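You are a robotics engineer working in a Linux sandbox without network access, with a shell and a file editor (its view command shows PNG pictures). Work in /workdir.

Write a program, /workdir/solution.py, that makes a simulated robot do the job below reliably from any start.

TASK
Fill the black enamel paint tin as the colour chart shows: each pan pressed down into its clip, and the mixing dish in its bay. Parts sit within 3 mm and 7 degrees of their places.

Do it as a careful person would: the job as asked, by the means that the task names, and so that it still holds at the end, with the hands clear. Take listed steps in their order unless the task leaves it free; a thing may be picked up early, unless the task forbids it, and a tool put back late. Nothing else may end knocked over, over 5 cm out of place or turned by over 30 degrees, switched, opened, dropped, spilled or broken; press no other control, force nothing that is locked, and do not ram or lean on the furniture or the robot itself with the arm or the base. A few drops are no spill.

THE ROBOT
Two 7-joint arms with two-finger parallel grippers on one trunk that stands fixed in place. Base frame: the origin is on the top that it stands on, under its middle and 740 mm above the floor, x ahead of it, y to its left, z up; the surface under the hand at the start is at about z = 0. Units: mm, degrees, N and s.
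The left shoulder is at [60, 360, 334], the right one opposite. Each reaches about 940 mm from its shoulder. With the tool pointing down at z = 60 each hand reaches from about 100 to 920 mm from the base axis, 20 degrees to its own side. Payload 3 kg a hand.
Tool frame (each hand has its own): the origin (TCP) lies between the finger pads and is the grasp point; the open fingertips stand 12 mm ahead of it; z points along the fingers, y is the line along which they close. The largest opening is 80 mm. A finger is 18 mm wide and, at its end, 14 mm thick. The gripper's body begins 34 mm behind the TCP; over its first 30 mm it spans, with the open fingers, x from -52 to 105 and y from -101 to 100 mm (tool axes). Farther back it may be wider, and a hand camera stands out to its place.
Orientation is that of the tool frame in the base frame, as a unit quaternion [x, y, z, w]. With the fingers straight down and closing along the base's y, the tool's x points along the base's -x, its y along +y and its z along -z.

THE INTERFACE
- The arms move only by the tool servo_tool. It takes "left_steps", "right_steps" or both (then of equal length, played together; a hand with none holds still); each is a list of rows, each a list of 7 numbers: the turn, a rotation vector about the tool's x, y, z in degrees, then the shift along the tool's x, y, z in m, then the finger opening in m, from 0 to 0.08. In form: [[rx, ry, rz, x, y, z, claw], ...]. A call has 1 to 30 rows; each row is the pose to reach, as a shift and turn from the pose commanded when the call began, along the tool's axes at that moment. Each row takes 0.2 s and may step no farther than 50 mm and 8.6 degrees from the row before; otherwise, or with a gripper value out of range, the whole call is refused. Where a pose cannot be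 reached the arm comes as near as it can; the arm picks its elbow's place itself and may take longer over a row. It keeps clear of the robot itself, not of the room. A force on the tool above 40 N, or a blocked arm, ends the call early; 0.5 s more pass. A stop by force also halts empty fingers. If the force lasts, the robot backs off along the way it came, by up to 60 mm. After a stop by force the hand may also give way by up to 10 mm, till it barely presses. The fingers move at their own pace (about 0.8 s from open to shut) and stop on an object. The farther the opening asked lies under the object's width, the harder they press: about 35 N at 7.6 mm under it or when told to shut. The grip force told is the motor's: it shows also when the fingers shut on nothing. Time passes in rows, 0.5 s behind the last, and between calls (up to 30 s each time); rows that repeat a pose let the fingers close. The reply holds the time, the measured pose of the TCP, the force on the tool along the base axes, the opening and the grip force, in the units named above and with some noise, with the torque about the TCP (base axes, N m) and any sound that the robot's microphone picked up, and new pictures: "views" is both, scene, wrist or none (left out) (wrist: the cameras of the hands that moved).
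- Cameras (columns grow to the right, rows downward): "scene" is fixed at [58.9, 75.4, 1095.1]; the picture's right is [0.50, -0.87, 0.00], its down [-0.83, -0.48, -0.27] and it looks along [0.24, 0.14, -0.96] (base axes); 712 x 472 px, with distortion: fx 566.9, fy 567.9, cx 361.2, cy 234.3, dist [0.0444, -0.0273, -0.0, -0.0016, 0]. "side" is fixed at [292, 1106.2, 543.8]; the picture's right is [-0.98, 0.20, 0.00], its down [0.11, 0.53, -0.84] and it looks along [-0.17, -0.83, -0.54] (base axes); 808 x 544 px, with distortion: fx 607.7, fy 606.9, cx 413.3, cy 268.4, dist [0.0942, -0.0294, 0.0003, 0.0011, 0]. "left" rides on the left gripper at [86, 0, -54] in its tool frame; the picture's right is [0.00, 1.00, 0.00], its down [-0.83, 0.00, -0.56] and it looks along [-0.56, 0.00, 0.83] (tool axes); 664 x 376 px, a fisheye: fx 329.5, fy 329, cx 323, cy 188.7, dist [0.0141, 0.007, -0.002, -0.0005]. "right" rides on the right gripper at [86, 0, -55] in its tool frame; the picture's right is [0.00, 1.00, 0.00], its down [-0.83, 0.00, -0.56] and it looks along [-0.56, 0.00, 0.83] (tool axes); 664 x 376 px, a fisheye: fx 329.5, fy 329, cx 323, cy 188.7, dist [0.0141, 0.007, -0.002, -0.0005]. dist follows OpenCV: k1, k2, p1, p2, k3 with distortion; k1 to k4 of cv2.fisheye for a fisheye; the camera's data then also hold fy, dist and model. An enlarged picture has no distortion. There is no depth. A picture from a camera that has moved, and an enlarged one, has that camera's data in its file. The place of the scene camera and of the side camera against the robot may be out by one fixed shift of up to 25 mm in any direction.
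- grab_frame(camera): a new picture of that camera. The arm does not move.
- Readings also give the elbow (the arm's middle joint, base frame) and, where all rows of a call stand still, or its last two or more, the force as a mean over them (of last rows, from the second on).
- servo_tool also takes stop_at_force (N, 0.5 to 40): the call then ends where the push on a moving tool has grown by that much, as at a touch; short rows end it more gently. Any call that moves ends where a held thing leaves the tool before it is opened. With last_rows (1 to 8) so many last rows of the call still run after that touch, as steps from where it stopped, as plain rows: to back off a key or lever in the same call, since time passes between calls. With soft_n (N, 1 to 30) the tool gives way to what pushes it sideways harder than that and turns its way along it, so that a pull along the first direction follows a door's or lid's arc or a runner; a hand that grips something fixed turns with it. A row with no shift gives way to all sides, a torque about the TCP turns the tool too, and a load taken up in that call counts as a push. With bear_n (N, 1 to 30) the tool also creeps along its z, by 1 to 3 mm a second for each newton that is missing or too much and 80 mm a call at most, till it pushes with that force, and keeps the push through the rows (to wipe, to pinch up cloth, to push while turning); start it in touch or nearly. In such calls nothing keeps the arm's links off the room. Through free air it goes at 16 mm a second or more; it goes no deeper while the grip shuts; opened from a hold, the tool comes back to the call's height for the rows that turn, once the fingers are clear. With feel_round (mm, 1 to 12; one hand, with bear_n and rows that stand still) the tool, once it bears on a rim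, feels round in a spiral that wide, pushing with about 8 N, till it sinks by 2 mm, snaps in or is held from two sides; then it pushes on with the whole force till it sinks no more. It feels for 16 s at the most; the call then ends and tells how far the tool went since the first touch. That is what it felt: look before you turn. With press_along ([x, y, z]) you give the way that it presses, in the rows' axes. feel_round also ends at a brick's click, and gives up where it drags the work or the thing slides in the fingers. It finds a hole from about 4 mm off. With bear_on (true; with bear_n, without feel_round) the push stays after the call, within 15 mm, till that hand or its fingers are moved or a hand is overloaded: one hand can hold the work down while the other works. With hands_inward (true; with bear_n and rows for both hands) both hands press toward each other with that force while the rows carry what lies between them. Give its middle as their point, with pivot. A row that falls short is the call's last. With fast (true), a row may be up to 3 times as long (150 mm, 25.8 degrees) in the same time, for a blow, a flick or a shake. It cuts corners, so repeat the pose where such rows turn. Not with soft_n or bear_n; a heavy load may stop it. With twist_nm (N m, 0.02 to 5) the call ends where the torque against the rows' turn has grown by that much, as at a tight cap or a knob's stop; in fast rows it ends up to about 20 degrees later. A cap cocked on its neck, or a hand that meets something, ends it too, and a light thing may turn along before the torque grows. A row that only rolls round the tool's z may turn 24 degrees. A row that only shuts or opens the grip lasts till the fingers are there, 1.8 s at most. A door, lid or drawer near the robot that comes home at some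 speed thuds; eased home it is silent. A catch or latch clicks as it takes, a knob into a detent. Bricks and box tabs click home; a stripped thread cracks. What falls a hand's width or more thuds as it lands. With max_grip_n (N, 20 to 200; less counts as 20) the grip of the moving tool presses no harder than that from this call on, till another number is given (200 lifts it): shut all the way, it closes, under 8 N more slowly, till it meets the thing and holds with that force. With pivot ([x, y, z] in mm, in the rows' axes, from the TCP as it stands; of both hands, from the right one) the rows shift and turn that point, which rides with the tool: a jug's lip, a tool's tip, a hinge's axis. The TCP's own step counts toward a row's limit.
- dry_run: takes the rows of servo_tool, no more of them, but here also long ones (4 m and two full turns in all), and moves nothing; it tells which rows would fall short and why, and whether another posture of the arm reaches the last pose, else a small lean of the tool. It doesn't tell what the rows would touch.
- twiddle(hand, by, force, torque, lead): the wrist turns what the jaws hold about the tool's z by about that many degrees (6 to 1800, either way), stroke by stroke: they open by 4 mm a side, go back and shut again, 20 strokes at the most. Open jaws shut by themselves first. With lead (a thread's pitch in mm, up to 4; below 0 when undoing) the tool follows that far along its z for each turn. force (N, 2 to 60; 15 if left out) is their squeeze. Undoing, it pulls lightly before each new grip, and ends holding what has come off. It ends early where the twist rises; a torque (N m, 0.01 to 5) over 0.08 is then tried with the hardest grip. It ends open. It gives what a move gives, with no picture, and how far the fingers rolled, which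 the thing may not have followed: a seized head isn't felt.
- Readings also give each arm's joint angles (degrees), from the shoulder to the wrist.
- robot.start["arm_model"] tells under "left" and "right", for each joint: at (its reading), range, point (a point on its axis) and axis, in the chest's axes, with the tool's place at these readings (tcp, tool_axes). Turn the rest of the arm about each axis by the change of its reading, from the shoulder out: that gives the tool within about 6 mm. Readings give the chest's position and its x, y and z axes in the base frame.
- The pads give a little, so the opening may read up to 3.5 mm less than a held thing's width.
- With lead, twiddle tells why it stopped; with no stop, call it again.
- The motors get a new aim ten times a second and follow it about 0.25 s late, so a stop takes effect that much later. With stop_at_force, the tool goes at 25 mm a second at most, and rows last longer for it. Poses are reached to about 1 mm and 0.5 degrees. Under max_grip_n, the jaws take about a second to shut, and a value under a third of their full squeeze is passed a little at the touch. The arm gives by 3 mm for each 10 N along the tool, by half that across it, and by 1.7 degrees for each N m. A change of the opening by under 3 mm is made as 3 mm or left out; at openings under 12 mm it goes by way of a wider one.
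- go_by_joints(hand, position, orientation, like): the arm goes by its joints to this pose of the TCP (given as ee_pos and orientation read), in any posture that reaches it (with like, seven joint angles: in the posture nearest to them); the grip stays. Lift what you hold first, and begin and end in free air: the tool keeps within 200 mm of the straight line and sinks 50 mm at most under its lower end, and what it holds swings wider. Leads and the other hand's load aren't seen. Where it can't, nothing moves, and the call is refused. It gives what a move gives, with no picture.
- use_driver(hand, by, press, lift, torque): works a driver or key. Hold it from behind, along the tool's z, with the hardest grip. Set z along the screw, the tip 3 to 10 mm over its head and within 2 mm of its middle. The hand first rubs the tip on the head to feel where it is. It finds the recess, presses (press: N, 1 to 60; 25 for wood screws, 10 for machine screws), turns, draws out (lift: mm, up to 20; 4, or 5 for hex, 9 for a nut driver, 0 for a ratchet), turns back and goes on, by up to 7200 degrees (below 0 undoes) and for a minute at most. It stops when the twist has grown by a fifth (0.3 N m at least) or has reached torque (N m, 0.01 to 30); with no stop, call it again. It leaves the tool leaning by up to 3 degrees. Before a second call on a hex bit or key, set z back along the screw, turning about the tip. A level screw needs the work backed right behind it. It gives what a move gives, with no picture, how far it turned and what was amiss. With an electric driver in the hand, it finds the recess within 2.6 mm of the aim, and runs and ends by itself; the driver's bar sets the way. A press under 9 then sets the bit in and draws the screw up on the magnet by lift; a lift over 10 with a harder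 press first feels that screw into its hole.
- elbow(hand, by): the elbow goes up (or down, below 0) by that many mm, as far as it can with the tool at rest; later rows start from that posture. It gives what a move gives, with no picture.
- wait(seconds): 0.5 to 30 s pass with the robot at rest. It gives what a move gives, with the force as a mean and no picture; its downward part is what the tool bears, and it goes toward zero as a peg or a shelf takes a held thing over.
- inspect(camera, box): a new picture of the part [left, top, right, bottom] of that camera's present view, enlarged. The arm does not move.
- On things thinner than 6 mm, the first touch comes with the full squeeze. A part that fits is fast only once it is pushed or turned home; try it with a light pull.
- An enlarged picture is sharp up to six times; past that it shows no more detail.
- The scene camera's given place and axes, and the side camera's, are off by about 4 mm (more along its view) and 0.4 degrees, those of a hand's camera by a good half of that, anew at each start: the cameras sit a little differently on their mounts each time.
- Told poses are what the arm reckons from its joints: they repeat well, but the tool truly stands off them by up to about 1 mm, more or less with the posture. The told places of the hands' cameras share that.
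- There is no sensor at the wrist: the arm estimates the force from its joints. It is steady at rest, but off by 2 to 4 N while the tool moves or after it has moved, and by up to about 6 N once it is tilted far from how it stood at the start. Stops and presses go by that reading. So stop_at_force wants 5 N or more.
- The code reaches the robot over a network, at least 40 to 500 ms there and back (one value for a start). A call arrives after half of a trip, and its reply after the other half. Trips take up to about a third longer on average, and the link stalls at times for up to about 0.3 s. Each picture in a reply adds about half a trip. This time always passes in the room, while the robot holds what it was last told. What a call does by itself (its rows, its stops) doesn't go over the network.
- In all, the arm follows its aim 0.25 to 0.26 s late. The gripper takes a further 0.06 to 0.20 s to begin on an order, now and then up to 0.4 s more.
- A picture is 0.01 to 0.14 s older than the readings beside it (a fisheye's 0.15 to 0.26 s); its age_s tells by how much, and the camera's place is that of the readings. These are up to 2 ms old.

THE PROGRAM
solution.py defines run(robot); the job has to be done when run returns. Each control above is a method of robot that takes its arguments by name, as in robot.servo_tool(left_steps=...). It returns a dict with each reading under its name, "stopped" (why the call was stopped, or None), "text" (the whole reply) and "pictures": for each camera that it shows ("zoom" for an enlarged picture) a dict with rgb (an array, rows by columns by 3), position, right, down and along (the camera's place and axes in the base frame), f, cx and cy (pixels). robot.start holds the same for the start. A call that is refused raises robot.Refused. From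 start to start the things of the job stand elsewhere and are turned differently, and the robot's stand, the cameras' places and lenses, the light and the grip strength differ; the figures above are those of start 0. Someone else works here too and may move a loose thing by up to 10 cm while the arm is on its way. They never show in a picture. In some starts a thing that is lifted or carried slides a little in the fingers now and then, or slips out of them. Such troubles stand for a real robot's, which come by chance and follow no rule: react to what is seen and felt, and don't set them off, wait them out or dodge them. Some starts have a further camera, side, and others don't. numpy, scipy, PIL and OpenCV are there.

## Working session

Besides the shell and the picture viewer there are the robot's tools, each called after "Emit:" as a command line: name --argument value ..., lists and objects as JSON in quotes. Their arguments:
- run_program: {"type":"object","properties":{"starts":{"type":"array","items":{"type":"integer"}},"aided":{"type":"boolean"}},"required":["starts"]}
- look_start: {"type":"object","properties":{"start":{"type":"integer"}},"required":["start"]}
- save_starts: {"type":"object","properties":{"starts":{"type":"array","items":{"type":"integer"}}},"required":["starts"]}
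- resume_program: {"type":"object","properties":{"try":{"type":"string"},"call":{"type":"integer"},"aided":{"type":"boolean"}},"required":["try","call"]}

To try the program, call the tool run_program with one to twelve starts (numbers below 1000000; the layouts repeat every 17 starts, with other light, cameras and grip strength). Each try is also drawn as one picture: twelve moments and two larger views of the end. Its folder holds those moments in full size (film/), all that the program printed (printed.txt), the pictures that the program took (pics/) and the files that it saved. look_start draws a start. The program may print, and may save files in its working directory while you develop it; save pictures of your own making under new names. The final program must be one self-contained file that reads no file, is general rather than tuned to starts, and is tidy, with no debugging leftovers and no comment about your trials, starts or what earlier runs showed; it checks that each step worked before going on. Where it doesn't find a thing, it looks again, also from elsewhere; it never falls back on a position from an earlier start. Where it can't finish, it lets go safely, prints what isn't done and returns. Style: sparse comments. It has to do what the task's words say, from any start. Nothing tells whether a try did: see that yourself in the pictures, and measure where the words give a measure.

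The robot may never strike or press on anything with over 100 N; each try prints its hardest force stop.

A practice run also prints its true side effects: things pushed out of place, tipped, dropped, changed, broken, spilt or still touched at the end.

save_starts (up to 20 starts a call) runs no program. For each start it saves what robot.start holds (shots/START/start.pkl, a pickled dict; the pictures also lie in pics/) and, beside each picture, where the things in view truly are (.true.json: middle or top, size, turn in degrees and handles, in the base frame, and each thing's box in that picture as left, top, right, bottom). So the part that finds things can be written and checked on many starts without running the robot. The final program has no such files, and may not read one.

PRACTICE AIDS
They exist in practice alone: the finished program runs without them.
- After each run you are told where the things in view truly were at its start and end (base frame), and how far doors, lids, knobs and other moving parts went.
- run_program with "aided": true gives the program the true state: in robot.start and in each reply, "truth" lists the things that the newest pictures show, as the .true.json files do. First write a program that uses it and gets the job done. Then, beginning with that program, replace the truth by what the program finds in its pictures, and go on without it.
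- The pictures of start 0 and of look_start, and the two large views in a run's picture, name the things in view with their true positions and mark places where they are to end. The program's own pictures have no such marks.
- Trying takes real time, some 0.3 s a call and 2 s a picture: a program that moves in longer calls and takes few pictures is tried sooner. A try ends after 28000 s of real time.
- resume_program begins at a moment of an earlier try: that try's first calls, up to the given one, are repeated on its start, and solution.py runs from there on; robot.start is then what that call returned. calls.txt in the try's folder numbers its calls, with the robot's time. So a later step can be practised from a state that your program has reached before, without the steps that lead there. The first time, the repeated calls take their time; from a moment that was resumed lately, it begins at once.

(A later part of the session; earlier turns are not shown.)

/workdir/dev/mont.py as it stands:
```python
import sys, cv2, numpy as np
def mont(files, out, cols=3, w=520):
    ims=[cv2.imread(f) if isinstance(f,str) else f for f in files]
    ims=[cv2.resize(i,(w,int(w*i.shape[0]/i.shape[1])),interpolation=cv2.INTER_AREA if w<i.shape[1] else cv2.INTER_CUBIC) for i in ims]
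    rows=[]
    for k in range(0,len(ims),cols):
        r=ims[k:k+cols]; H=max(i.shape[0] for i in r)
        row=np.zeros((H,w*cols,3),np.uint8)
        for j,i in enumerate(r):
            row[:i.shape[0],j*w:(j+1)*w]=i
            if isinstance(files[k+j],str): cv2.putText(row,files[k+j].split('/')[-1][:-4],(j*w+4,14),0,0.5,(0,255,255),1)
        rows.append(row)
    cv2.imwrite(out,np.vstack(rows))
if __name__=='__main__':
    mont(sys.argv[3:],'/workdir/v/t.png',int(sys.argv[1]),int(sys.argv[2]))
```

Emit:
run_program --starts '[294,374,376,377,379,385,386,388,383,390,392,397]'

```text
start 294: the program ran to its end; ended at 1076 s after 666 calls; force stops 0; side effects: none; picture: runs/039_start294/film.png
truly, at the start (base frame, mm): black enamel paint tin middle [307.0, 157.0, 11.0], turned -85.0 degrees; lemon watercolour pan middle [460.0, 550.0, 6.0], turned 39.0 degrees; orange watercolour pan middle [169.0, 29.0, 6.0], turned 165.0 degrees; scarlet watercolour pan middle [25.0, -151.0, 6.0], turned -169.0 degrees; rose watercolour pan middle [404.0, 591.0, 6.0], turned 164.0 degrees; violet watercolour pan middle [297.0, -129.0, 12.0], turned 177.0 degrees; cobalt watercolour pan middle [288.0, -29.0, 12.0], turned 144.0 degrees; sky watercolour pan middle [221.0, -271.0, 6.0], turned -91.0 degrees; teal watercolour pan middle [180.0, 543.0, 6.0], turned -143.0 degrees; lime watercolour pan middle [435.0, 368.0, 6.0], turned 114.0 degrees; forest watercolour pan middle [467.0, -22.0, 6.0], turned 158.0 degrees; ochre watercolour pan middle [447.0, 425.0, 6.0], turned 40.0 degrees; sienna watercolour pan middle [329.0, 353.0, 12.0], turned 160.0 degrees; maroon watercolour pan middle [475.0, -232.0, 6.0], turned -44.0 degrees; grey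 watercolour pan middle [185.0, 314.0, 6.0], turned 167.0 degrees; black watercolour pan middle [177.0, -226.0, 6.0], turned -78.0 degrees
truly, at the end (base frame, mm): black enamel paint tin middle [307.0, 157.0, 11.0], turned -85.0 degrees; lemon watercolour pan middle [322.0, 267.0, 14.0], turned -85.0 degrees; orange watercolour pan middle [324.0, 244.0, 14.0], turned 95.0 degrees; scarlet watercolour pan middle [326.0, 222.0, 14.0], turned 95.0 degrees; rose watercolour pan middle [328.0, 200.0, 14.0], turned -85.0 degrees; violet watercolour pan middle [330.0, 177.0, 14.0], turned 95.0 degrees; cobalt watercolour pan middle [332.0, 155.0, 14.0], turned 95.0 degrees; sky watercolour pan middle [334.0, 132.0, 14.0], turned 95.0 degrees; teal watercolour pan middle [336.0, 110.0, 14.0], turned 95.0 degrees; lime watercolour pan middle [272.0, 263.0, 14.0], turned 95.0 degrees; forest watercolour pan middle [274.0, 240.0, 14.0], turned -85.0 degrees; ochre watercolour pan middle [276.0, 218.0, 14.0], turned 95.0 degrees; sienna watercolour pan middle [278.0, 196.0, 14.0], turned 95.0 degrees; maroon watercolour pan middle [280.0, 173.0, 14.0], turned -85.0 degrees; grey watercolour pan middle [282.0, 150.0, 14.0], turned 95.0 degrees; black watercolour pan middle [284.0, 128.0, 14.0], turned 95.0 degrees
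A step failed (there is no room for the fingers); looking again.
The tin is filled as the chart shows.

start 374: the program ran to its end; ended at 1126 s after 684 calls; force stops 2, the hardest at 40 N; side effects: none; picture: runs/039_start374/film.png
truly, at the start (base frame, mm): black enamel paint tin middle [301.0, 264.0, 11.0], turned -97.0 degrees; lemon watercolour pan middle [371.0, 437.0, 6.0], turned -129.0 degrees; orange watercolour pan middle [387.0, 541.0, 6.0], turned 117.0 degrees; scarlet watercolour pan middle [348.0, 63.0, 12.0], turned -91.0 degrees; rose watercolour pan middle [382.0, 592.0, 6.0], turned -86.0 degrees; violet watercolour pan middle [226.0, -80.0, 12.0], turned -26.0 degrees; cobalt watercolour pan middle [174.0, -173.0, 6.0], turned -64.0 degrees; sky watercolour pan middle [448.0, 95.0, 6.0], turned -129.0 degrees; teal watercolour pan middle [108.0, 605.0, 6.0], turned -154.0 degrees; lime watercolour pan middle [236.0, 562.0, 12.0], turned -33.0 degrees; forest watercolour pan middle [537.0, -60.0, 6.0], turned -81.0 degrees; ochre watercolour pan middle [258.0, 679.0, 6.0], turned 36.0 degrees; sienna watercolour pan middle [422.0, 441.0, 6.0], turned -78.0 degrees; maroon watercolour pan middle [83.0, -21.0, 6.0], turned -144.0 degrees; grey watercolour pan middle [229.0, 507.0, 12.0], turned -160.0 degrees; black watercolour pan middle [270.0, -196.0, 6.0], turned -174.0 degrees
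truly, at the end (base frame, mm): black enamel paint tin middle [302.0, 264.0, 11.0], turned -97.0 degrees; lemon watercolour pan middle [340.0, 368.0, 14.0], turned -97.0 degrees; orange watercolour pan middle [338.0, 346.0, 14.0], turned 83.0 degrees; scarlet watercolour pan middle [335.0, 324.0, 14.0], turned -97.0 degrees; rose watercolour pan middle [332.0, 302.0, 14.0], turned 83.0 degrees; violet watercolour pan middle [329.0, 280.0, 14.0], turned 83.0 degrees; cobalt watercolour pan middle [326.0, 257.0, 14.0], turned 83.0 degrees; sky watercolour pan middle [323.0, 235.0, 14.0], turned -97.0 degrees; teal watercolour pan middle [320.0, 212.0, 14.0], turned 83.0 degrees; lime watercolour pan middle [291.0, 375.0, 14.0], turned 83.0 degrees; forest watercolour pan middle [288.0, 352.0, 14.0], turned -97.0 degrees; ochre watercolour pan middle [285.0, 330.0, 14.0], turned 83.0 degrees; sienna watercolour pan middle [282.0, 308.0, 14.0], turned -97.0 degrees; maroon watercolour pan middle [279.0, 286.0, 14.0], turned 83.0 degrees; grey watercolour pan middle [276.0, 263.0, 14.0], turned 83.0 degrees; black watercolour pan middle [273.0, 241.0, 14.0], turned 83.0 degrees
The tin is filled as the chart shows.

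start 376: the program ran to its end; ended at 1000 s after 740 calls; force stops 1, the hardest at 40 N; side effects: none; picture: runs/039_start376/film.png
truly, at the start (base frame, mm): black enamel paint tin middle [273.0, 160.0, 11.0], turned -89.0 degrees; lemon watercolour pan middle [401.0, 548.0, 6.0], turned 1.0 degrees; orange watercolour pan middle [76.0, 468.0, 6.0], turned -76.0 degrees; scarlet watercolour pan middle [263.0, -131.0, 12.0], turned 26.0 degrees; rose watercolour pan middle [236.0, 499.0, 12.0], turned -103.0 degrees; violet watercolour pan middle [84.0, 104.0, 6.0], turned -73.0 degrees; cobalt watercolour pan middle [288.0, -55.0, 12.0], turned 151.0 degrees; sky watercolour pan middle [246.0, -23.0, 12.0], turned -95.0 degrees; teal watercolour pan middle [158.0, 102.0, 6.0], turned 9.0 degrees; lime watercolour pan middle [408.0, 342.0, 6.0], turned -137.0 degrees; forest watercolour pan middle [79.0, 36.0, 6.0], turned 87.0 degrees; ochre watercolour pan middle [113.0, 237.0, 6.0], turned -6.0 degrees; sienna watercolour pan middle [408.0, 400.0, 6.0], turned -10.0 degrees; maroon watercolour pan middle [180.0, -224.0, 6.0], turned -166.0 degrees; grey watercolour pan middle [305.0, 568.0, 6.0], turned -79.0 degrees; black watercolour pan middle [85.0, -49.0, 6.0], turned -37.0 degrees
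truly, at the end (base frame, mm): black enamel paint tin middle [274.0, 160.0, 11.0], turned -89.0 degrees; lemon watercolour pan middle [297.0, 268.0, 14.0], turned -89.0 degrees; orange watercolour pan middle [297.0, 246.0, 14.0], turned 91.0 degrees; scarlet watercolour pan middle [298.0, 224.0, 14.0], turned 91.0 degrees; rose watercolour pan middle [298.0, 201.0, 14.0], turned 91.0 degrees; violet watercolour pan middle [298.0, 179.0, 14.0], turned -89.0 degrees; cobalt watercolour pan middle [299.0, 156.0, 14.0], turned 91.0 degrees; sky watercolour pan middle [299.0, 133.0, 14.0], turned -89.0 degrees; teal watercolour pan middle [299.0, 112.0, 14.0], turned -89.0 degrees; lime watercolour pan middle [247.0, 269.0, 14.0], turned -89.0 degrees; forest watercolour pan middle [247.0, 245.0, 14.0], turned 91.0 degrees; ochre watercolour pan middle [247.0, 223.0, 14.0], turned 91.0 degrees; sienna watercolour pan middle [248.0, 200.0, 14.0], turned -89.0 degrees; maroon watercolour pan middle [248.0, 178.0, 14.0], turned 91.0 degrees; grey watercolour pan middle [249.0, 156.0, 14.0], turned -89.0 degrees; black watercolour pan middle [249.0, 133.0, 14.0], turned -89.0 degrees
The tin is filled as the chart shows.

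start 377: the program ran to its end; ended at 1103 s after 761 calls; force stops 0; side effects: none; picture: runs/039_start377/film.png
truly, at the start (base frame, mm): black enamel paint tin middle [314.0, 67.0, 11.0], turned -168.0 degrees; lemon watercolour pan middle [449.0, 229.0, 6.0], turned -123.0 degrees; orange watercolour pan middle [441.0, 460.0, 6.0], turned -3.0 degrees; scarlet watercolour pan middle [315.0, -328.0, 6.0], turned -34.0 degrees; rose watercolour pan middle [513.0, 351.0, 6.0], turned -62.0 degrees; violet watercolour pan middle [440.0, -179.0, 6.0], turned 8.0 degrees; cobalt watercolour pan middle [404.0, -318.0, 6.0], turned -113.0 degrees; sky watercolour pan middle [296.0, -238.0, 12.0], turned -29.0 degrees; teal watercolour pan middle [251.0, 334.0, 12.0], turned 70.0 degrees; lime watercolour pan middle [164.0, 442.0, 6.0], turned -43.0 degrees; forest watercolour pan middle [293.0, -161.0, 12.0], turned -167.0 degrees; ochre watercolour pan middle [265.0, 489.0, 6.0], turned 80.0 degrees; sienna watercolour pan middle [351.0, 348.0, 12.0], turned -10.0 degrees; maroon watercolour pan middle [108.0, -103.0, 6.0], turned -152.0 degrees; grey watercolour pan middle [189.0, 387.0, 6.0], turned 140.0 degrees; black watercolour pan middle [169.0, -69.0, 6.0], turned 42.0 degrees
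truly, at the end (base frame, mm): black enamel paint tin middle [314.0, 67.0, 11.0], turned -168.0 degrees; lemon watercolour pan middle [425.0, 65.0, 14.0], turned 12.0 degrees; orange watercolour pan middle [404.0, 61.0, 14.0], turned 12.0 degrees; scarlet watercolour pan middle [381.0, 56.0, 14.0], turned 12.0 degrees; rose watercolour pan middle [360.0, 51.0, 14.0], turned -168.0 degrees; violet watercolour pan middle [338.0, 46.0, 14.0], turned 12.0 degrees; cobalt watercolour pan middle [316.0, 41.0, 14.0], turned -168.0 degrees; sky watercolour pan middle [294.0, 37.0, 14.0], turned 12.0 degrees; teal watercolour pan middle [272.0, 32.0, 14.0], turned 12.0 degrees; lime watercolour pan middle [415.0, 115.0, 14.0], turned -168.0 degrees; forest watercolour pan middle [392.0, 109.0, 14.0], turned -168.0 degrees; ochre watercolour pan middle [371.0, 105.0, 14.0], turned 12.0 degrees; sienna watercolour pan middle [349.0, 100.0, 14.0], turned 12.0 degrees; maroon watercolour pan middle [327.0, 95.0, 14.0], turned -168.0 degrees; grey watercolour pan middle [305.0, 90.0, 14.0], turned -168.0 degrees; black watercolour pan middle [283.0, 85.0, 14.0], turned -168.0 degrees
A step failed (there is no room for the fingers); looking again.
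The tin is filled as the chart shows.

start 379: the program ran to its end; ended at 1060 s after 727 calls; force stops 0; side effects: none; picture: runs/039_start379/film.png
truly, at the start (base frame, mm): black enamel paint tin middle [307.0, 157.0, 11.0], turned -85.0 degrees; lemon watercolour pan middle [460.0, 550.0, 6.0], turned 39.0 degrees; orange watercolour pan middle [169.0, 29.0, 6.0], turned 165.0 degrees; scarlet watercolour pan middle [25.0, -151.0, 6.0], turned -169.0 degrees; rose watercolour pan middle [404.0, 591.0, 6.0], turned 164.0 degrees; violet watercolour pan middle [297.0, -129.0, 12.0], turned 177.0 degrees; cobalt watercolour pan middle [288.0, -29.0, 12.0], turned 144.0 degrees; sky watercolour pan middle [221.0, -271.0, 6.0], turned -91.0 degrees; teal watercolour pan middle [180.0, 543.0, 6.0], turned -143.0 degrees; lime watercolour pan middle [435.0, 368.0, 6.0], turned 114.0 degrees; forest watercolour pan middle [467.0, -22.0, 6.0], turned 158.0 degrees; ochre watercolour pan middle [447.0, 425.0, 6.0], turned 40.0 degrees; sienna watercolour pan middle [329.0, 353.0, 12.0], turned 160.0 degrees; maroon watercolour pan middle [475.0, -232.0, 6.0], turned -44.0 degrees; grey watercolour pan middle [185.0, 314.0, 6.0], turned 167.0 degrees; black watercolour pan middle [177.0, -226.0, 6.0], turned -78.0 degrees
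truly, at the end (base frame, mm): black enamel paint tin middle [306.0, 157.0, 11.0], turned -85.0 degrees; lemon watercolour pan middle [321.0, 268.0, 14.0], turned -85.0 degrees; orange watercolour pan middle [323.0, 245.0, 14.0], turned 95.0 degrees; scarlet watercolour pan middle [325.0, 222.0, 14.0], turned 95.0 degrees; rose watercolour pan middle [328.0, 200.0, 14.0], turned -85.0 degrees; violet watercolour pan middle [330.0, 178.0, 14.0], turned 95.0 degrees; cobalt watercolour pan middle [332.0, 155.0, 14.0], turned 95.0 degrees; sky watercolour pan middle [334.0, 133.0, 14.0], turned 95.0 degrees; teal watercolour pan middle [336.0, 110.0, 14.0], turned 95.0 degrees; lime watercolour pan middle [271.0, 263.0, 14.0], turned 95.0 degrees; forest watercolour pan middle [273.0, 240.0, 14.0], turned -85.0 degrees; ochre watercolour pan middle [275.0, 218.0, 14.0], turned 95.0 degrees; sienna watercolour pan middle [278.0, 196.0, 14.0], turned 95.0 degrees; maroon watercolour pan middle [280.0, 173.0, 14.0], turned 95.0 degrees; grey watercolour pan middle [282.0, 151.0, 14.0], turned 95.0 degrees; black watercolour pan middle [284.0, 128.0, 14.0], turned 95.0 degrees
A step failed (there is no room for the fingers); looking again.
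A step failed (the part is not down in its place); looking again.
The tin is filled as the chart shows.

start 385: the program ran to its end; ended at 1085 s after 708 calls; force stops 0; side effects: none; picture: runs/039_start385/film.png
truly, at the start (base frame, mm): black enamel paint tin middle [295.0, 62.0, 11.0], turned -92.0 degrees; lemon watercolour pan middle [139.0, 433.0, 6.0], turned -9.0 degrees; orange watercolour pan middle [466.0, 317.0, 6.0], turned -41.0 degrees; scarlet watercolour pan middle [344.0, -287.0, 12.0], turned -18.0 degrees; rose watercolour pan middle [387.0, 304.0, 6.0], turned 131.0 degrees; violet watercolour pan middle [442.0, -172.0, 6.0], turned 31.0 degrees; cobalt watercolour pan middle [249.0, -221.0, 12.0], turned 28.0 degrees; sky watercolour pan middle [300.0, -367.0, 6.0], turned 139.0 degrees; teal watercolour pan middle [247.0, 323.0, 12.0], turned -13.0 degrees; lime watercolour pan middle [269.0, 477.0, 6.0], turned 129.0 degrees; forest watercolour pan middle [181.0, 110.0, 6.0], turned 122.0 degrees; ochre watercolour pan middle [279.0, 248.0, 12.0], turned -94.0 degrees; sienna watercolour pan middle [78.0, 141.0, 6.0], turned 118.0 degrees; maroon watercolour pan middle [453.0, -107.0, 6.0], turned 78.0 degrees; grey watercolour pan middle [391.0, 249.0, 6.0], turned 150.0 degrees; black watercolour pan middle [225.0, -406.0, 6.0], turned -5.0 degrees
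truly, at the end (base frame, mm): black enamel paint tin middle [295.0, 62.0, 11.0], turned -92.0 degrees; lemon watercolour pan middle [323.0, 169.0, 14.0], turned -92.0 degrees; orange watercolour pan middle [323.0, 146.0, 14.0], turned -92.0 degrees; scarlet watercolour pan middle [322.0, 124.0, 14.0], turned -92.0 degrees; rose watercolour pan middle [321.0, 102.0, 14.0], turned 88.0 degrees; violet watercolour pan middle [320.0, 80.0, 14.0], turned 88.0 degrees; cobalt watercolour pan middle [320.0, 57.0, 14.0], turned 88.0 degrees; sky watercolour pan middle [319.0, 34.0, 14.0], turned 88.0 degrees; teal watercolour pan middle [318.0, 12.0, 14.0], turned -92.0 degrees; lime watercolour pan middle [273.0, 171.0, 14.0], turned 88.0 degrees; forest watercolour pan middle [273.0, 148.0, 14.0], turned 88.0 degrees; ochre watercolour pan middle [272.0, 126.0, 14.0], turned -92.0 degrees; sienna watercolour pan middle [271.0, 104.0, 14.0], turned 88.0 degrees; maroon watercolour pan middle [270.0, 81.0, 14.0], turned 88.0 degrees; grey watercolour pan middle [270.0, 59.0, 14.0], turned 88.0 degrees; black watercolour pan middle [269.0, 36.0, 14.0], turned -92.0 degrees
A step failed (the part is not where it was); looking again.
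A step failed (the hand did not get to the part); looking again.
The tin is filled as the chart shows.

start 386: the program ran to its end; ended at 1393 s after 808 calls; force stops 1, the hardest at 40 N; side effects: none; picture: runs/039_start386/film.png
truly, at the start (base frame, mm): black enamel paint tin middle [279.0, 264.0, 11.0], turned -84.0 degrees; lemon watercolour pan middle [171.0, 358.0, 6.0], turned -160.0 degrees; orange watercolour pan middle [225.0, 457.0, 12.0], turned -15.0 degrees; scarlet watercolour pan middle [76.0, -63.0, 6.0], turned 154.0 degrees; rose watercolour pan middle [78.0, 637.0, 6.0], turned 52.0 degrees; violet watercolour pan middle [482.0, 70.0, 6.0], turned 24.0 degrees; cobalt watercolour pan middle [346.0, -173.0, 6.0], turned -91.0 degrees; sky watercolour pan middle [197.0, -164.0, 6.0], turned -10.0 degrees; teal watercolour pan middle [389.0, 556.0, 6.0], turned -2.0 degrees; lime watercolour pan middle [238.0, 556.0, 12.0], turned -35.0 degrees; ochre watercolour pan middle [321.0, 464.0, 12.0], turned -13.0 degrees; sienna watercolour pan middle [293.0, 691.0, 6.0], turned 100.0 degrees; maroon watercolour pan middle [526.0, 87.0, 6.0], turned 178.0 degrees; grey watercolour pan middle [374.0, 628.0, 6.0], turned 171.0 degrees; black watercolour pan middle [275.0, -199.0, 6.0], turned -78.0 degrees; white watercolour pan middle [298.0, -4.0, 12.0], turned -124.0 degrees
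truly, at the end (base frame, mm): black enamel paint tin middle [279.0, 264.0, 11.0], turned -84.0 degrees; lemon watercolour pan middle [292.0, 374.0, 14.0], turned 96.0 degrees; orange watercolour pan middle [294.0, 352.0, 14.0], turned -84.0 degrees; scarlet watercolour pan middle [297.0, 331.0, 14.0], turned 96.0 degrees; rose watercolour pan middle [299.0, 308.0, 14.0], turned -84.0 degrees; violet watercolour pan middle [302.0, 286.0, 14.0], turned 96.0 degrees; cobalt watercolour pan middle [304.0, 263.0, 14.0], turned 96.0 degrees; sky watercolour pan middle [307.0, 240.0, 14.0], turned 96.0 degrees; teal watercolour pan middle [309.0, 218.0, 14.0], turned -84.0 degrees; lime watercolour pan middle [242.0, 370.0, 14.0], turned -84.0 degrees; forest watercolour pan middle [244.0, 347.0, 14.0], turned -84.0 degrees; ochre watercolour pan middle [247.0, 325.0, 14.0], turned -84.0 degrees; sienna watercolour pan middle [249.0, 303.0, 14.0], turned -84.0 degrees; maroon watercolour pan middle [252.0, 280.0, 14.0], turned -84.0 degrees; grey watercolour pan middle [254.0, 257.0, 14.0], turned 96.0 degrees; black watercolour pan middle [257.0, 235.0, 14.0], turned -84.0 degrees
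A step failed (the part is not down in its place); looking again.
The tin is filled as the chart shows.

start 388: the program ran to its end; ended at 1204 s after 831 calls; force stops 2, the hardest at 52 N; side effects: none; picture: runs/039_start388/film.png
truly, at the start (base frame, mm): black enamel paint tin middle [292.0, 357.0, 11.0], turned -78.0 degrees; lemon watercolour pan middle [164.0, 286.0, 6.0], turned 176.0 degrees; orange watercolour pan middle [393.0, 590.0, 6.0], turned -109.0 degrees; scarlet watercolour pan middle [444.0, 129.0, 6.0], turned 1.0 degrees; rose watercolour pan middle [394.0, 541.0, 6.0], turned -81.0 degrees; violet watercolour pan middle [574.0, 79.0, 6.0], turned -54.0 degrees; cobalt watercolour pan middle [277.0, -37.0, 6.0], turned -8.0 degrees; sky watercolour pan middle [326.0, 31.0, 12.0], turned -112.0 degrees; teal watercolour pan middle [353.0, 763.0, 6.0], turned 18.0 degrees; lime watercolour pan middle [130.0, 544.0, 6.0], turned -82.0 degrees; forest watercolour pan middle [336.0, 177.0, 12.0], turned 75.0 degrees; ochre watercolour pan middle [431.0, 648.0, 6.0], turned 140.0 degrees; sienna watercolour pan middle [322.0, 632.0, 12.0], turned -164.0 degrees; maroon watercolour pan middle [246.0, 163.0, 12.0], turned -101.0 degrees; grey watercolour pan middle [22.0, 696.0, 6.0], turned -84.0 degrees; black watercolour pan middle [401.0, -50.0, 6.0], turned -123.0 degrees
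truly, at the end (base frame, mm): black enamel paint tin middle [292.0, 358.0, 11.0], turned -78.0 degrees; lemon watercolour pan middle [294.0, 469.0, 14.0], turned 102.0 degrees; orange watercolour pan middle [298.0, 447.0, 14.0], turned -78.0 degrees; scarlet watercolour pan middle [303.0, 425.0, 14.0], turned 102.0 degrees; rose watercolour pan middle [308.0, 403.0, 14.0], turned 102.0 degrees; violet watercolour pan middle [313.0, 382.0, 14.0], turned -78.0 degrees; cobalt watercolour pan middle [318.0, 360.0, 14.0], turned 102.0 degrees; sky watercolour pan middle [323.0, 337.0, 14.0], turned -78.0 degrees; teal watercolour pan middle [327.0, 315.0, 14.0], turned 102.0 degrees; lime watercolour pan middle [245.0, 459.0, 14.0], turned -78.0 degrees; forest watercolour pan middle [249.0, 437.0, 14.0], turned 102.0 degrees; ochre watercolour pan middle [254.0, 414.0, 14.0], turned -78.0 degrees; sienna watercolour pan middle [259.0, 393.0, 14.0], turned -78.0 degrees; maroon watercolour pan middle [264.0, 371.0, 14.0], turned 102.0 degrees; grey watercolour pan middle [269.0, 349.0, 14.0], turned 102.0 degrees; black watercolour pan middle [273.0, 327.0, 14.0], turned -78.0 degrees
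A step failed (the right hand was stopped: stopped in row 3 (right hand): the held thing left the tool; the commanded pose is now the measured one); looking again.
A step failed (something lies in the place); looking again.
The tin is filled as the chart shows.

start 383: the program ran to its end; ended at 1145 s after 674 calls; force stops 1, the hardest at 40 N; side effects: none; picture: runs/039_start383/film.png
truly, at the start (base frame, mm): black enamel paint tin middle [309.0, 264.0, 11.0], turned -91.0 degrees; lemon watercolour pan middle [294.0, 507.0, 12.0], turned 6.0 degrees; orange watercolour pan middle [269.0, 679.0, 6.0], turned 164.0 degrees; scarlet watercolour pan middle [229.0, 29.0, 12.0], turned 82.0 degrees; rose watercolour pan middle [191.0, 218.0, 6.0], turned -121.0 degrees; violet watercolour pan middle [100.0, 106.0, 6.0], turned 95.0 degrees; cobalt watercolour pan middle [315.0, -1.0, 12.0], turned -153.0 degrees; sky watercolour pan middle [93.0, 8.0, 6.0], turned 28.0 degrees; teal watercolour pan middle [380.0, 515.0, 6.0], turned -33.0 degrees; lime watercolour pan middle [375.0, 447.0, 6.0], turned 13.0 degrees; forest watercolour pan middle [473.0, 66.0, 6.0], turned 29.0 degrees; ochre watercolour pan middle [480.0, 658.0, 6.0], turned -85.0 degrees; sienna watercolour pan middle [211.0, 523.0, 12.0], turned -15.0 degrees; maroon watercolour pan middle [400.0, -25.0, 12.0], turned 56.0 degrees; grey watercolour pan middle [298.0, 598.0, 12.0], turned 16.0 degrees; black watercolour pan middle [230.0, -24.0, 12.0], turned 169.0 degrees
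truly, at the end (base frame, mm): black enamel paint tin middle [310.0, 264.0, 11.0], turned -91.0 degrees; lemon watercolour pan middle [336.0, 373.0, 14.0], turned 89.0 degrees; orange watercolour pan middle [336.0, 350.0, 14.0], turned -91.0 degrees; scarlet watercolour pan middle [335.0, 328.0, 14.0], turned 89.0 degrees; rose watercolour pan middle [335.0, 305.0, 14.0], turned -91.0 degrees; violet watercolour pan middle [335.0, 283.0, 14.0], turned 89.0 degrees; cobalt watercolour pan middle [335.0, 261.0, 14.0], turned 89.0 degrees; sky watercolour pan middle [334.0, 238.0, 14.0], turned -91.0 degrees; teal watercolour pan middle [334.0, 216.0, 14.0], turned -91.0 degrees; lime watercolour pan middle [286.0, 373.0, 14.0], turned 89.0 degrees; forest watercolour pan middle [285.0, 351.0, 14.0], turned 89.0 degrees; ochre watercolour pan middle [285.0, 328.0, 14.0], turned 89.0 degrees; sienna watercolour pan middle [285.0, 306.0, 14.0], turned -91.0 degrees; maroon watercolour pan middle [285.0, 284.0, 14.0], turned 89.0 degrees; grey watercolour pan middle [285.0, 261.0, 14.0], turned -91.0 degrees; black watercolour pan middle [284.0, 238.0, 14.0], turned -91.0 degrees
A step failed (there is no room for the fingers); looking again.
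A step failed (there is no room for the fingers); looking again.
The tin is filled as the chart shows.

start 390: the program ran to its end; ended at 976 s after 700 calls; force stops 0; side effects: none; picture: runs/039_start390/film.png
truly, at the start (base frame, mm): black enamel paint tin middle [361.0, 123.0, 11.0], turned -3.0 degrees; lemon watercolour pan middle [217.0, 337.0, 12.0], turned -116.0 degrees; orange watercolour pan middle [330.0, 586.0, 6.0], turned 25.0 degrees; scarlet watercolour pan middle [270.0, -178.0, 12.0], turned 7.0 degrees; rose watercolour pan middle [472.0, 387.0, 6.0], turned 9.0 degrees; violet watercolour pan middle [409.0, -261.0, 6.0], turned -46.0 degrees; cobalt watercolour pan middle [350.0, -299.0, 6.0], turned -147.0 degrees; sky watercolour pan middle [459.0, -37.0, 6.0], turned 71.0 degrees; teal watercolour pan middle [371.0, 357.0, 6.0], turned 101.0 degrees; lime watercolour pan middle [261.0, 384.0, 12.0], turned -121.0 degrees; forest watercolour pan middle [101.0, -194.0, 6.0], turned -144.0 degrees; ochre watercolour pan middle [397.0, 493.0, 6.0], turned 121.0 degrees; sienna watercolour pan middle [254.0, 545.0, 6.0], turned -105.0 degrees; maroon watercolour pan middle [103.0, 56.0, 6.0], turned -158.0 degrees; grey watercolour pan middle [229.0, 491.0, 6.0], turned 116.0 degrees; black watercolour pan middle [268.0, -104.0, 12.0], turned -3.0 degrees
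truly, at the end (base frame, mm): black enamel paint tin middle [362.0, 123.0, 11.0], turned -3.0 degrees; lemon watercolour pan middle [255.0, 154.0, 14.0], turned 177.0 degrees; orange watercolour pan middle [278.0, 153.0, 14.0], turned 177.0 degrees; scarlet watercolour pan middle [300.0, 152.0, 14.0], turned -3.0 degrees; rose watercolour pan middle [322.0, 151.0, 14.0], turned -3.0 degrees; violet watercolour pan middle [345.0, 149.0, 14.0], turned -3.0 degrees; cobalt watercolour pan middle [367.0, 148.0, 14.0], turned -3.0 degrees; sky watercolour pan middle [390.0, 147.0, 14.0], turned 177.0 degrees; teal watercolour pan middle [412.0, 146.0, 14.0], turned 177.0 degrees; lime watercolour pan middle [253.0, 104.0, 14.0], turned -3.0 degrees; forest watercolour pan middle [275.0, 103.0, 14.0], turned 177.0 degrees; ochre watercolour pan middle [298.0, 101.0, 14.0], turned 177.0 degrees; sienna watercolour pan middle [319.0, 100.0, 14.0], turned 177.0 degrees; maroon watercolour pan middle [342.0, 99.0, 14.0], turned 177.0 degrees; grey watercolour pan middle [365.0, 98.0, 14.0], turned -3.0 degrees; black watercolour pan middle [387.0, 97.0, 14.0], turned -3.0 degrees
A step failed (the right arm was stopped: stopped (right hand): the held thing left the tool; the commanded pose is now the measured one); looking again.
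The tin is filled as the chart shows.

start 392: the program ran to its end; ended at 1171 s after 784 calls; force stops 0; side effects: none; picture: runs/039_start392/film.png
truly, at the start (base frame, mm): black enamel paint tin middle [310.0, 163.0, 11.0], turned -87.0 degrees; lemon watercolour pan middle [239.0, 487.0, 12.0], turned 144.0 degrees; orange watercolour pan middle [325.0, 447.0, 6.0], turned -82.0 degrees; scarlet watercolour pan middle [324.0, -33.0, 12.0], turned 146.0 degrees; rose watercolour pan middle [387.0, 419.0, 6.0], turned 93.0 degrees; violet watercolour pan middle [338.0, -261.0, 6.0], turned -116.0 degrees; cobalt watercolour pan middle [260.0, -268.0, 6.0], turned 32.0 degrees; sky watercolour pan middle [537.0, -36.0, 6.0], turned -130.0 degrees; teal watercolour pan middle [360.0, 569.0, 6.0], turned -137.0 degrees; lime watercolour pan middle [177.0, 396.0, 12.0], turned -26.0 degrees; forest watercolour pan middle [232.0, -128.0, 12.0], turned 17.0 degrees; ochre watercolour pan middle [236.0, 435.0, 12.0], turned -61.0 degrees; sienna watercolour pan middle [335.0, 402.0, 6.0], turned 79.0 degrees; maroon watercolour pan middle [122.0, 54.0, 6.0], turned -56.0 degrees; grey watercolour pan middle [196.0, 240.0, 6.0], turned -109.0 degrees; black watercolour pan middle [158.0, -205.0, 6.0], turned -12.0 degrees
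truly, at the end (base frame, mm): black enamel paint tin middle [311.0, 163.0, 11.0], turned -88.0 degrees; lemon watercolour pan middle [332.0, 273.0, 14.0], turned 92.0 degrees; orange watercolour pan middle [333.0, 250.0, 14.0], turned 92.0 degrees; scarlet watercolour pan middle [333.0, 227.0, 14.0], turned 92.0 degrees; rose watercolour pan middle [334.0, 205.0, 14.0], turned -88.0 degrees; violet watercolour pan middle [335.0, 183.0, 14.0], turned -88.0 degrees; cobalt watercolour pan middle [336.0, 160.0, 14.0], turned 92.0 degrees; sky watercolour pan middle [337.0, 138.0, 14.0], turned -88.0 degrees; teal watercolour pan middle [338.0, 114.0, 14.0], turned -88.0 degrees; lime watercolour pan middle [281.0, 270.0, 14.0], turned -88.0 degrees; forest watercolour pan middle [282.0, 248.0, 14.0], turned 92.0 degrees; ochre watercolour pan middle [283.0, 225.0, 14.0], turned -88.0 degrees; sienna watercolour pan middle [284.0, 203.0, 14.0], turned 92.0 degrees; maroon watercolour pan middle [285.0, 181.0, 14.0], turned -88.0 degrees; grey watercolour pan middle [286.0, 158.0, 14.0], turned -88.0 degrees; black watercolour pan middle [287.0, 135.0, 14.0], turned -88.0 degrees
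A step failed (the right hand was stopped: stopped in row 7 (right hand): the force on the tool changed by as much as was asked; the commanded pose now lies on the row's line, as far along as the tool got); looking again.
A step failed (there is no room for the fingers); looking again.
A step failed (the part does not go in); looking again.
The tin is filled as the chart shows.

start 397: the program ran to its end; ended at 1028 s after 720 calls; force stops 0; side effects: none; picture: runs/039_start397/film.png
truly, at the start (base frame, mm): black enamel paint tin middle [300.0, 202.0, 11.0], turned 165.0 degrees; lemon watercolour pan middle [406.0, 564.0, 6.0], turned 149.0 degrees; orange watercolour pan middle [419.0, 501.0, 6.0], turned 90.0 degrees; scarlet watercolour pan middle [283.0, -100.0, 12.0], turned 1.0 degrees; rose watercolour pan middle [339.0, 548.0, 6.0], turned -84.0 degrees; violet watercolour pan middle [252.0, -155.0, 12.0], turned 35.0 degrees; cobalt watercolour pan middle [362.0, -269.0, 6.0], turned -171.0 degrees; sky watercolour pan middle [158.0, -244.0, 6.0], turned -176.0 degrees; teal watercolour pan middle [249.0, 563.0, 6.0], turned 5.0 degrees; lime watercolour pan middle [121.0, 519.0, 6.0], turned 52.0 degrees; forest watercolour pan middle [181.0, -101.0, 6.0], turned 177.0 degrees; ochre watercolour pan middle [290.0, 500.0, 12.0], turned -165.0 degrees; sienna watercolour pan middle [419.0, 387.0, 6.0], turned -124.0 degrees; maroon watercolour pan middle [95.0, -145.0, 6.0], turned -156.0 degrees; grey watercolour pan middle [477.0, 303.0, 6.0], turned 20.0 degrees; black watercolour pan middle [467.0, 58.0, 6.0], turned 66.0 degrees
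truly, at the end (base frame, mm): black enamel paint tin middle [300.0, 202.0, 11.0], turned 165.0 degrees; lemon watercolour pan middle [399.0, 149.0, 14.0], turned 165.0 degrees; orange watercolour pan middle [377.0, 155.0, 14.0], turned -15.0 degrees; scarlet watercolour pan middle [355.0, 161.0, 14.0], turned -15.0 degrees; rose watercolour pan middle [334.0, 167.0, 14.0], turned 165.0 degrees; violet watercolour pan middle [312.0, 172.0, 14.0], turned 165.0 degrees; cobalt watercolour pan middle [290.0, 178.0, 14.0], turned 165.0 degrees; sky watercolour pan middle [268.0, 184.0, 14.0], turned 165.0 degrees; teal watercolour pan middle [247.0, 190.0, 14.0], turned -15.0 degrees; lime watercolour pan middle [412.0, 198.0, 14.0], turned -15.0 degrees; forest watercolour pan middle [390.0, 204.0, 14.0], turned 165.0 degrees; ochre watercolour pan middle [369.0, 209.0, 14.0], turned 165.0 degrees; sienna watercolour pan middle [347.0, 215.0, 14.0], turned 165.0 degrees; maroon watercolour pan middle [325.0, 221.0, 14.0], turned 165.0 degrees; grey watercolour pan middle [303.0, 227.0, 14.0], turned -15.0 degrees; black watercolour pan middle [281.0, 233.0, 14.0], turned 165.0 degrees
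A step failed (the part does not go in); looking again.
The tin is filled as the chart shows.
```

```bash
cd /workdir; cat dev/final2.py | head -30; timeout 500 python3 dev/final2.py 039
```

```text
# final2.py RUN : last zoom of each try (final builds)
import sys,glob,cv2,re; sys.path.insert(0,'/workdir/dev')
from mont import mont
ims=[]
for d in sorted(glob.glob(f'/workdir/runs/{sys.argv[1]}_start*')):
    f=max(glob.glob(d+'/pics/*_zoom.png'),key=lambda f:int(f.split('/')[-1].split('_')[0]))
    im=cv2.resize(cv2.imread(f),(664,664)); cv2.putText(im,d.split('start')[1],(4,36),0,1.2,(0,0,255),3); ims.append(im)
mont(ims,'/workdir/v/t.png',4,440)
```

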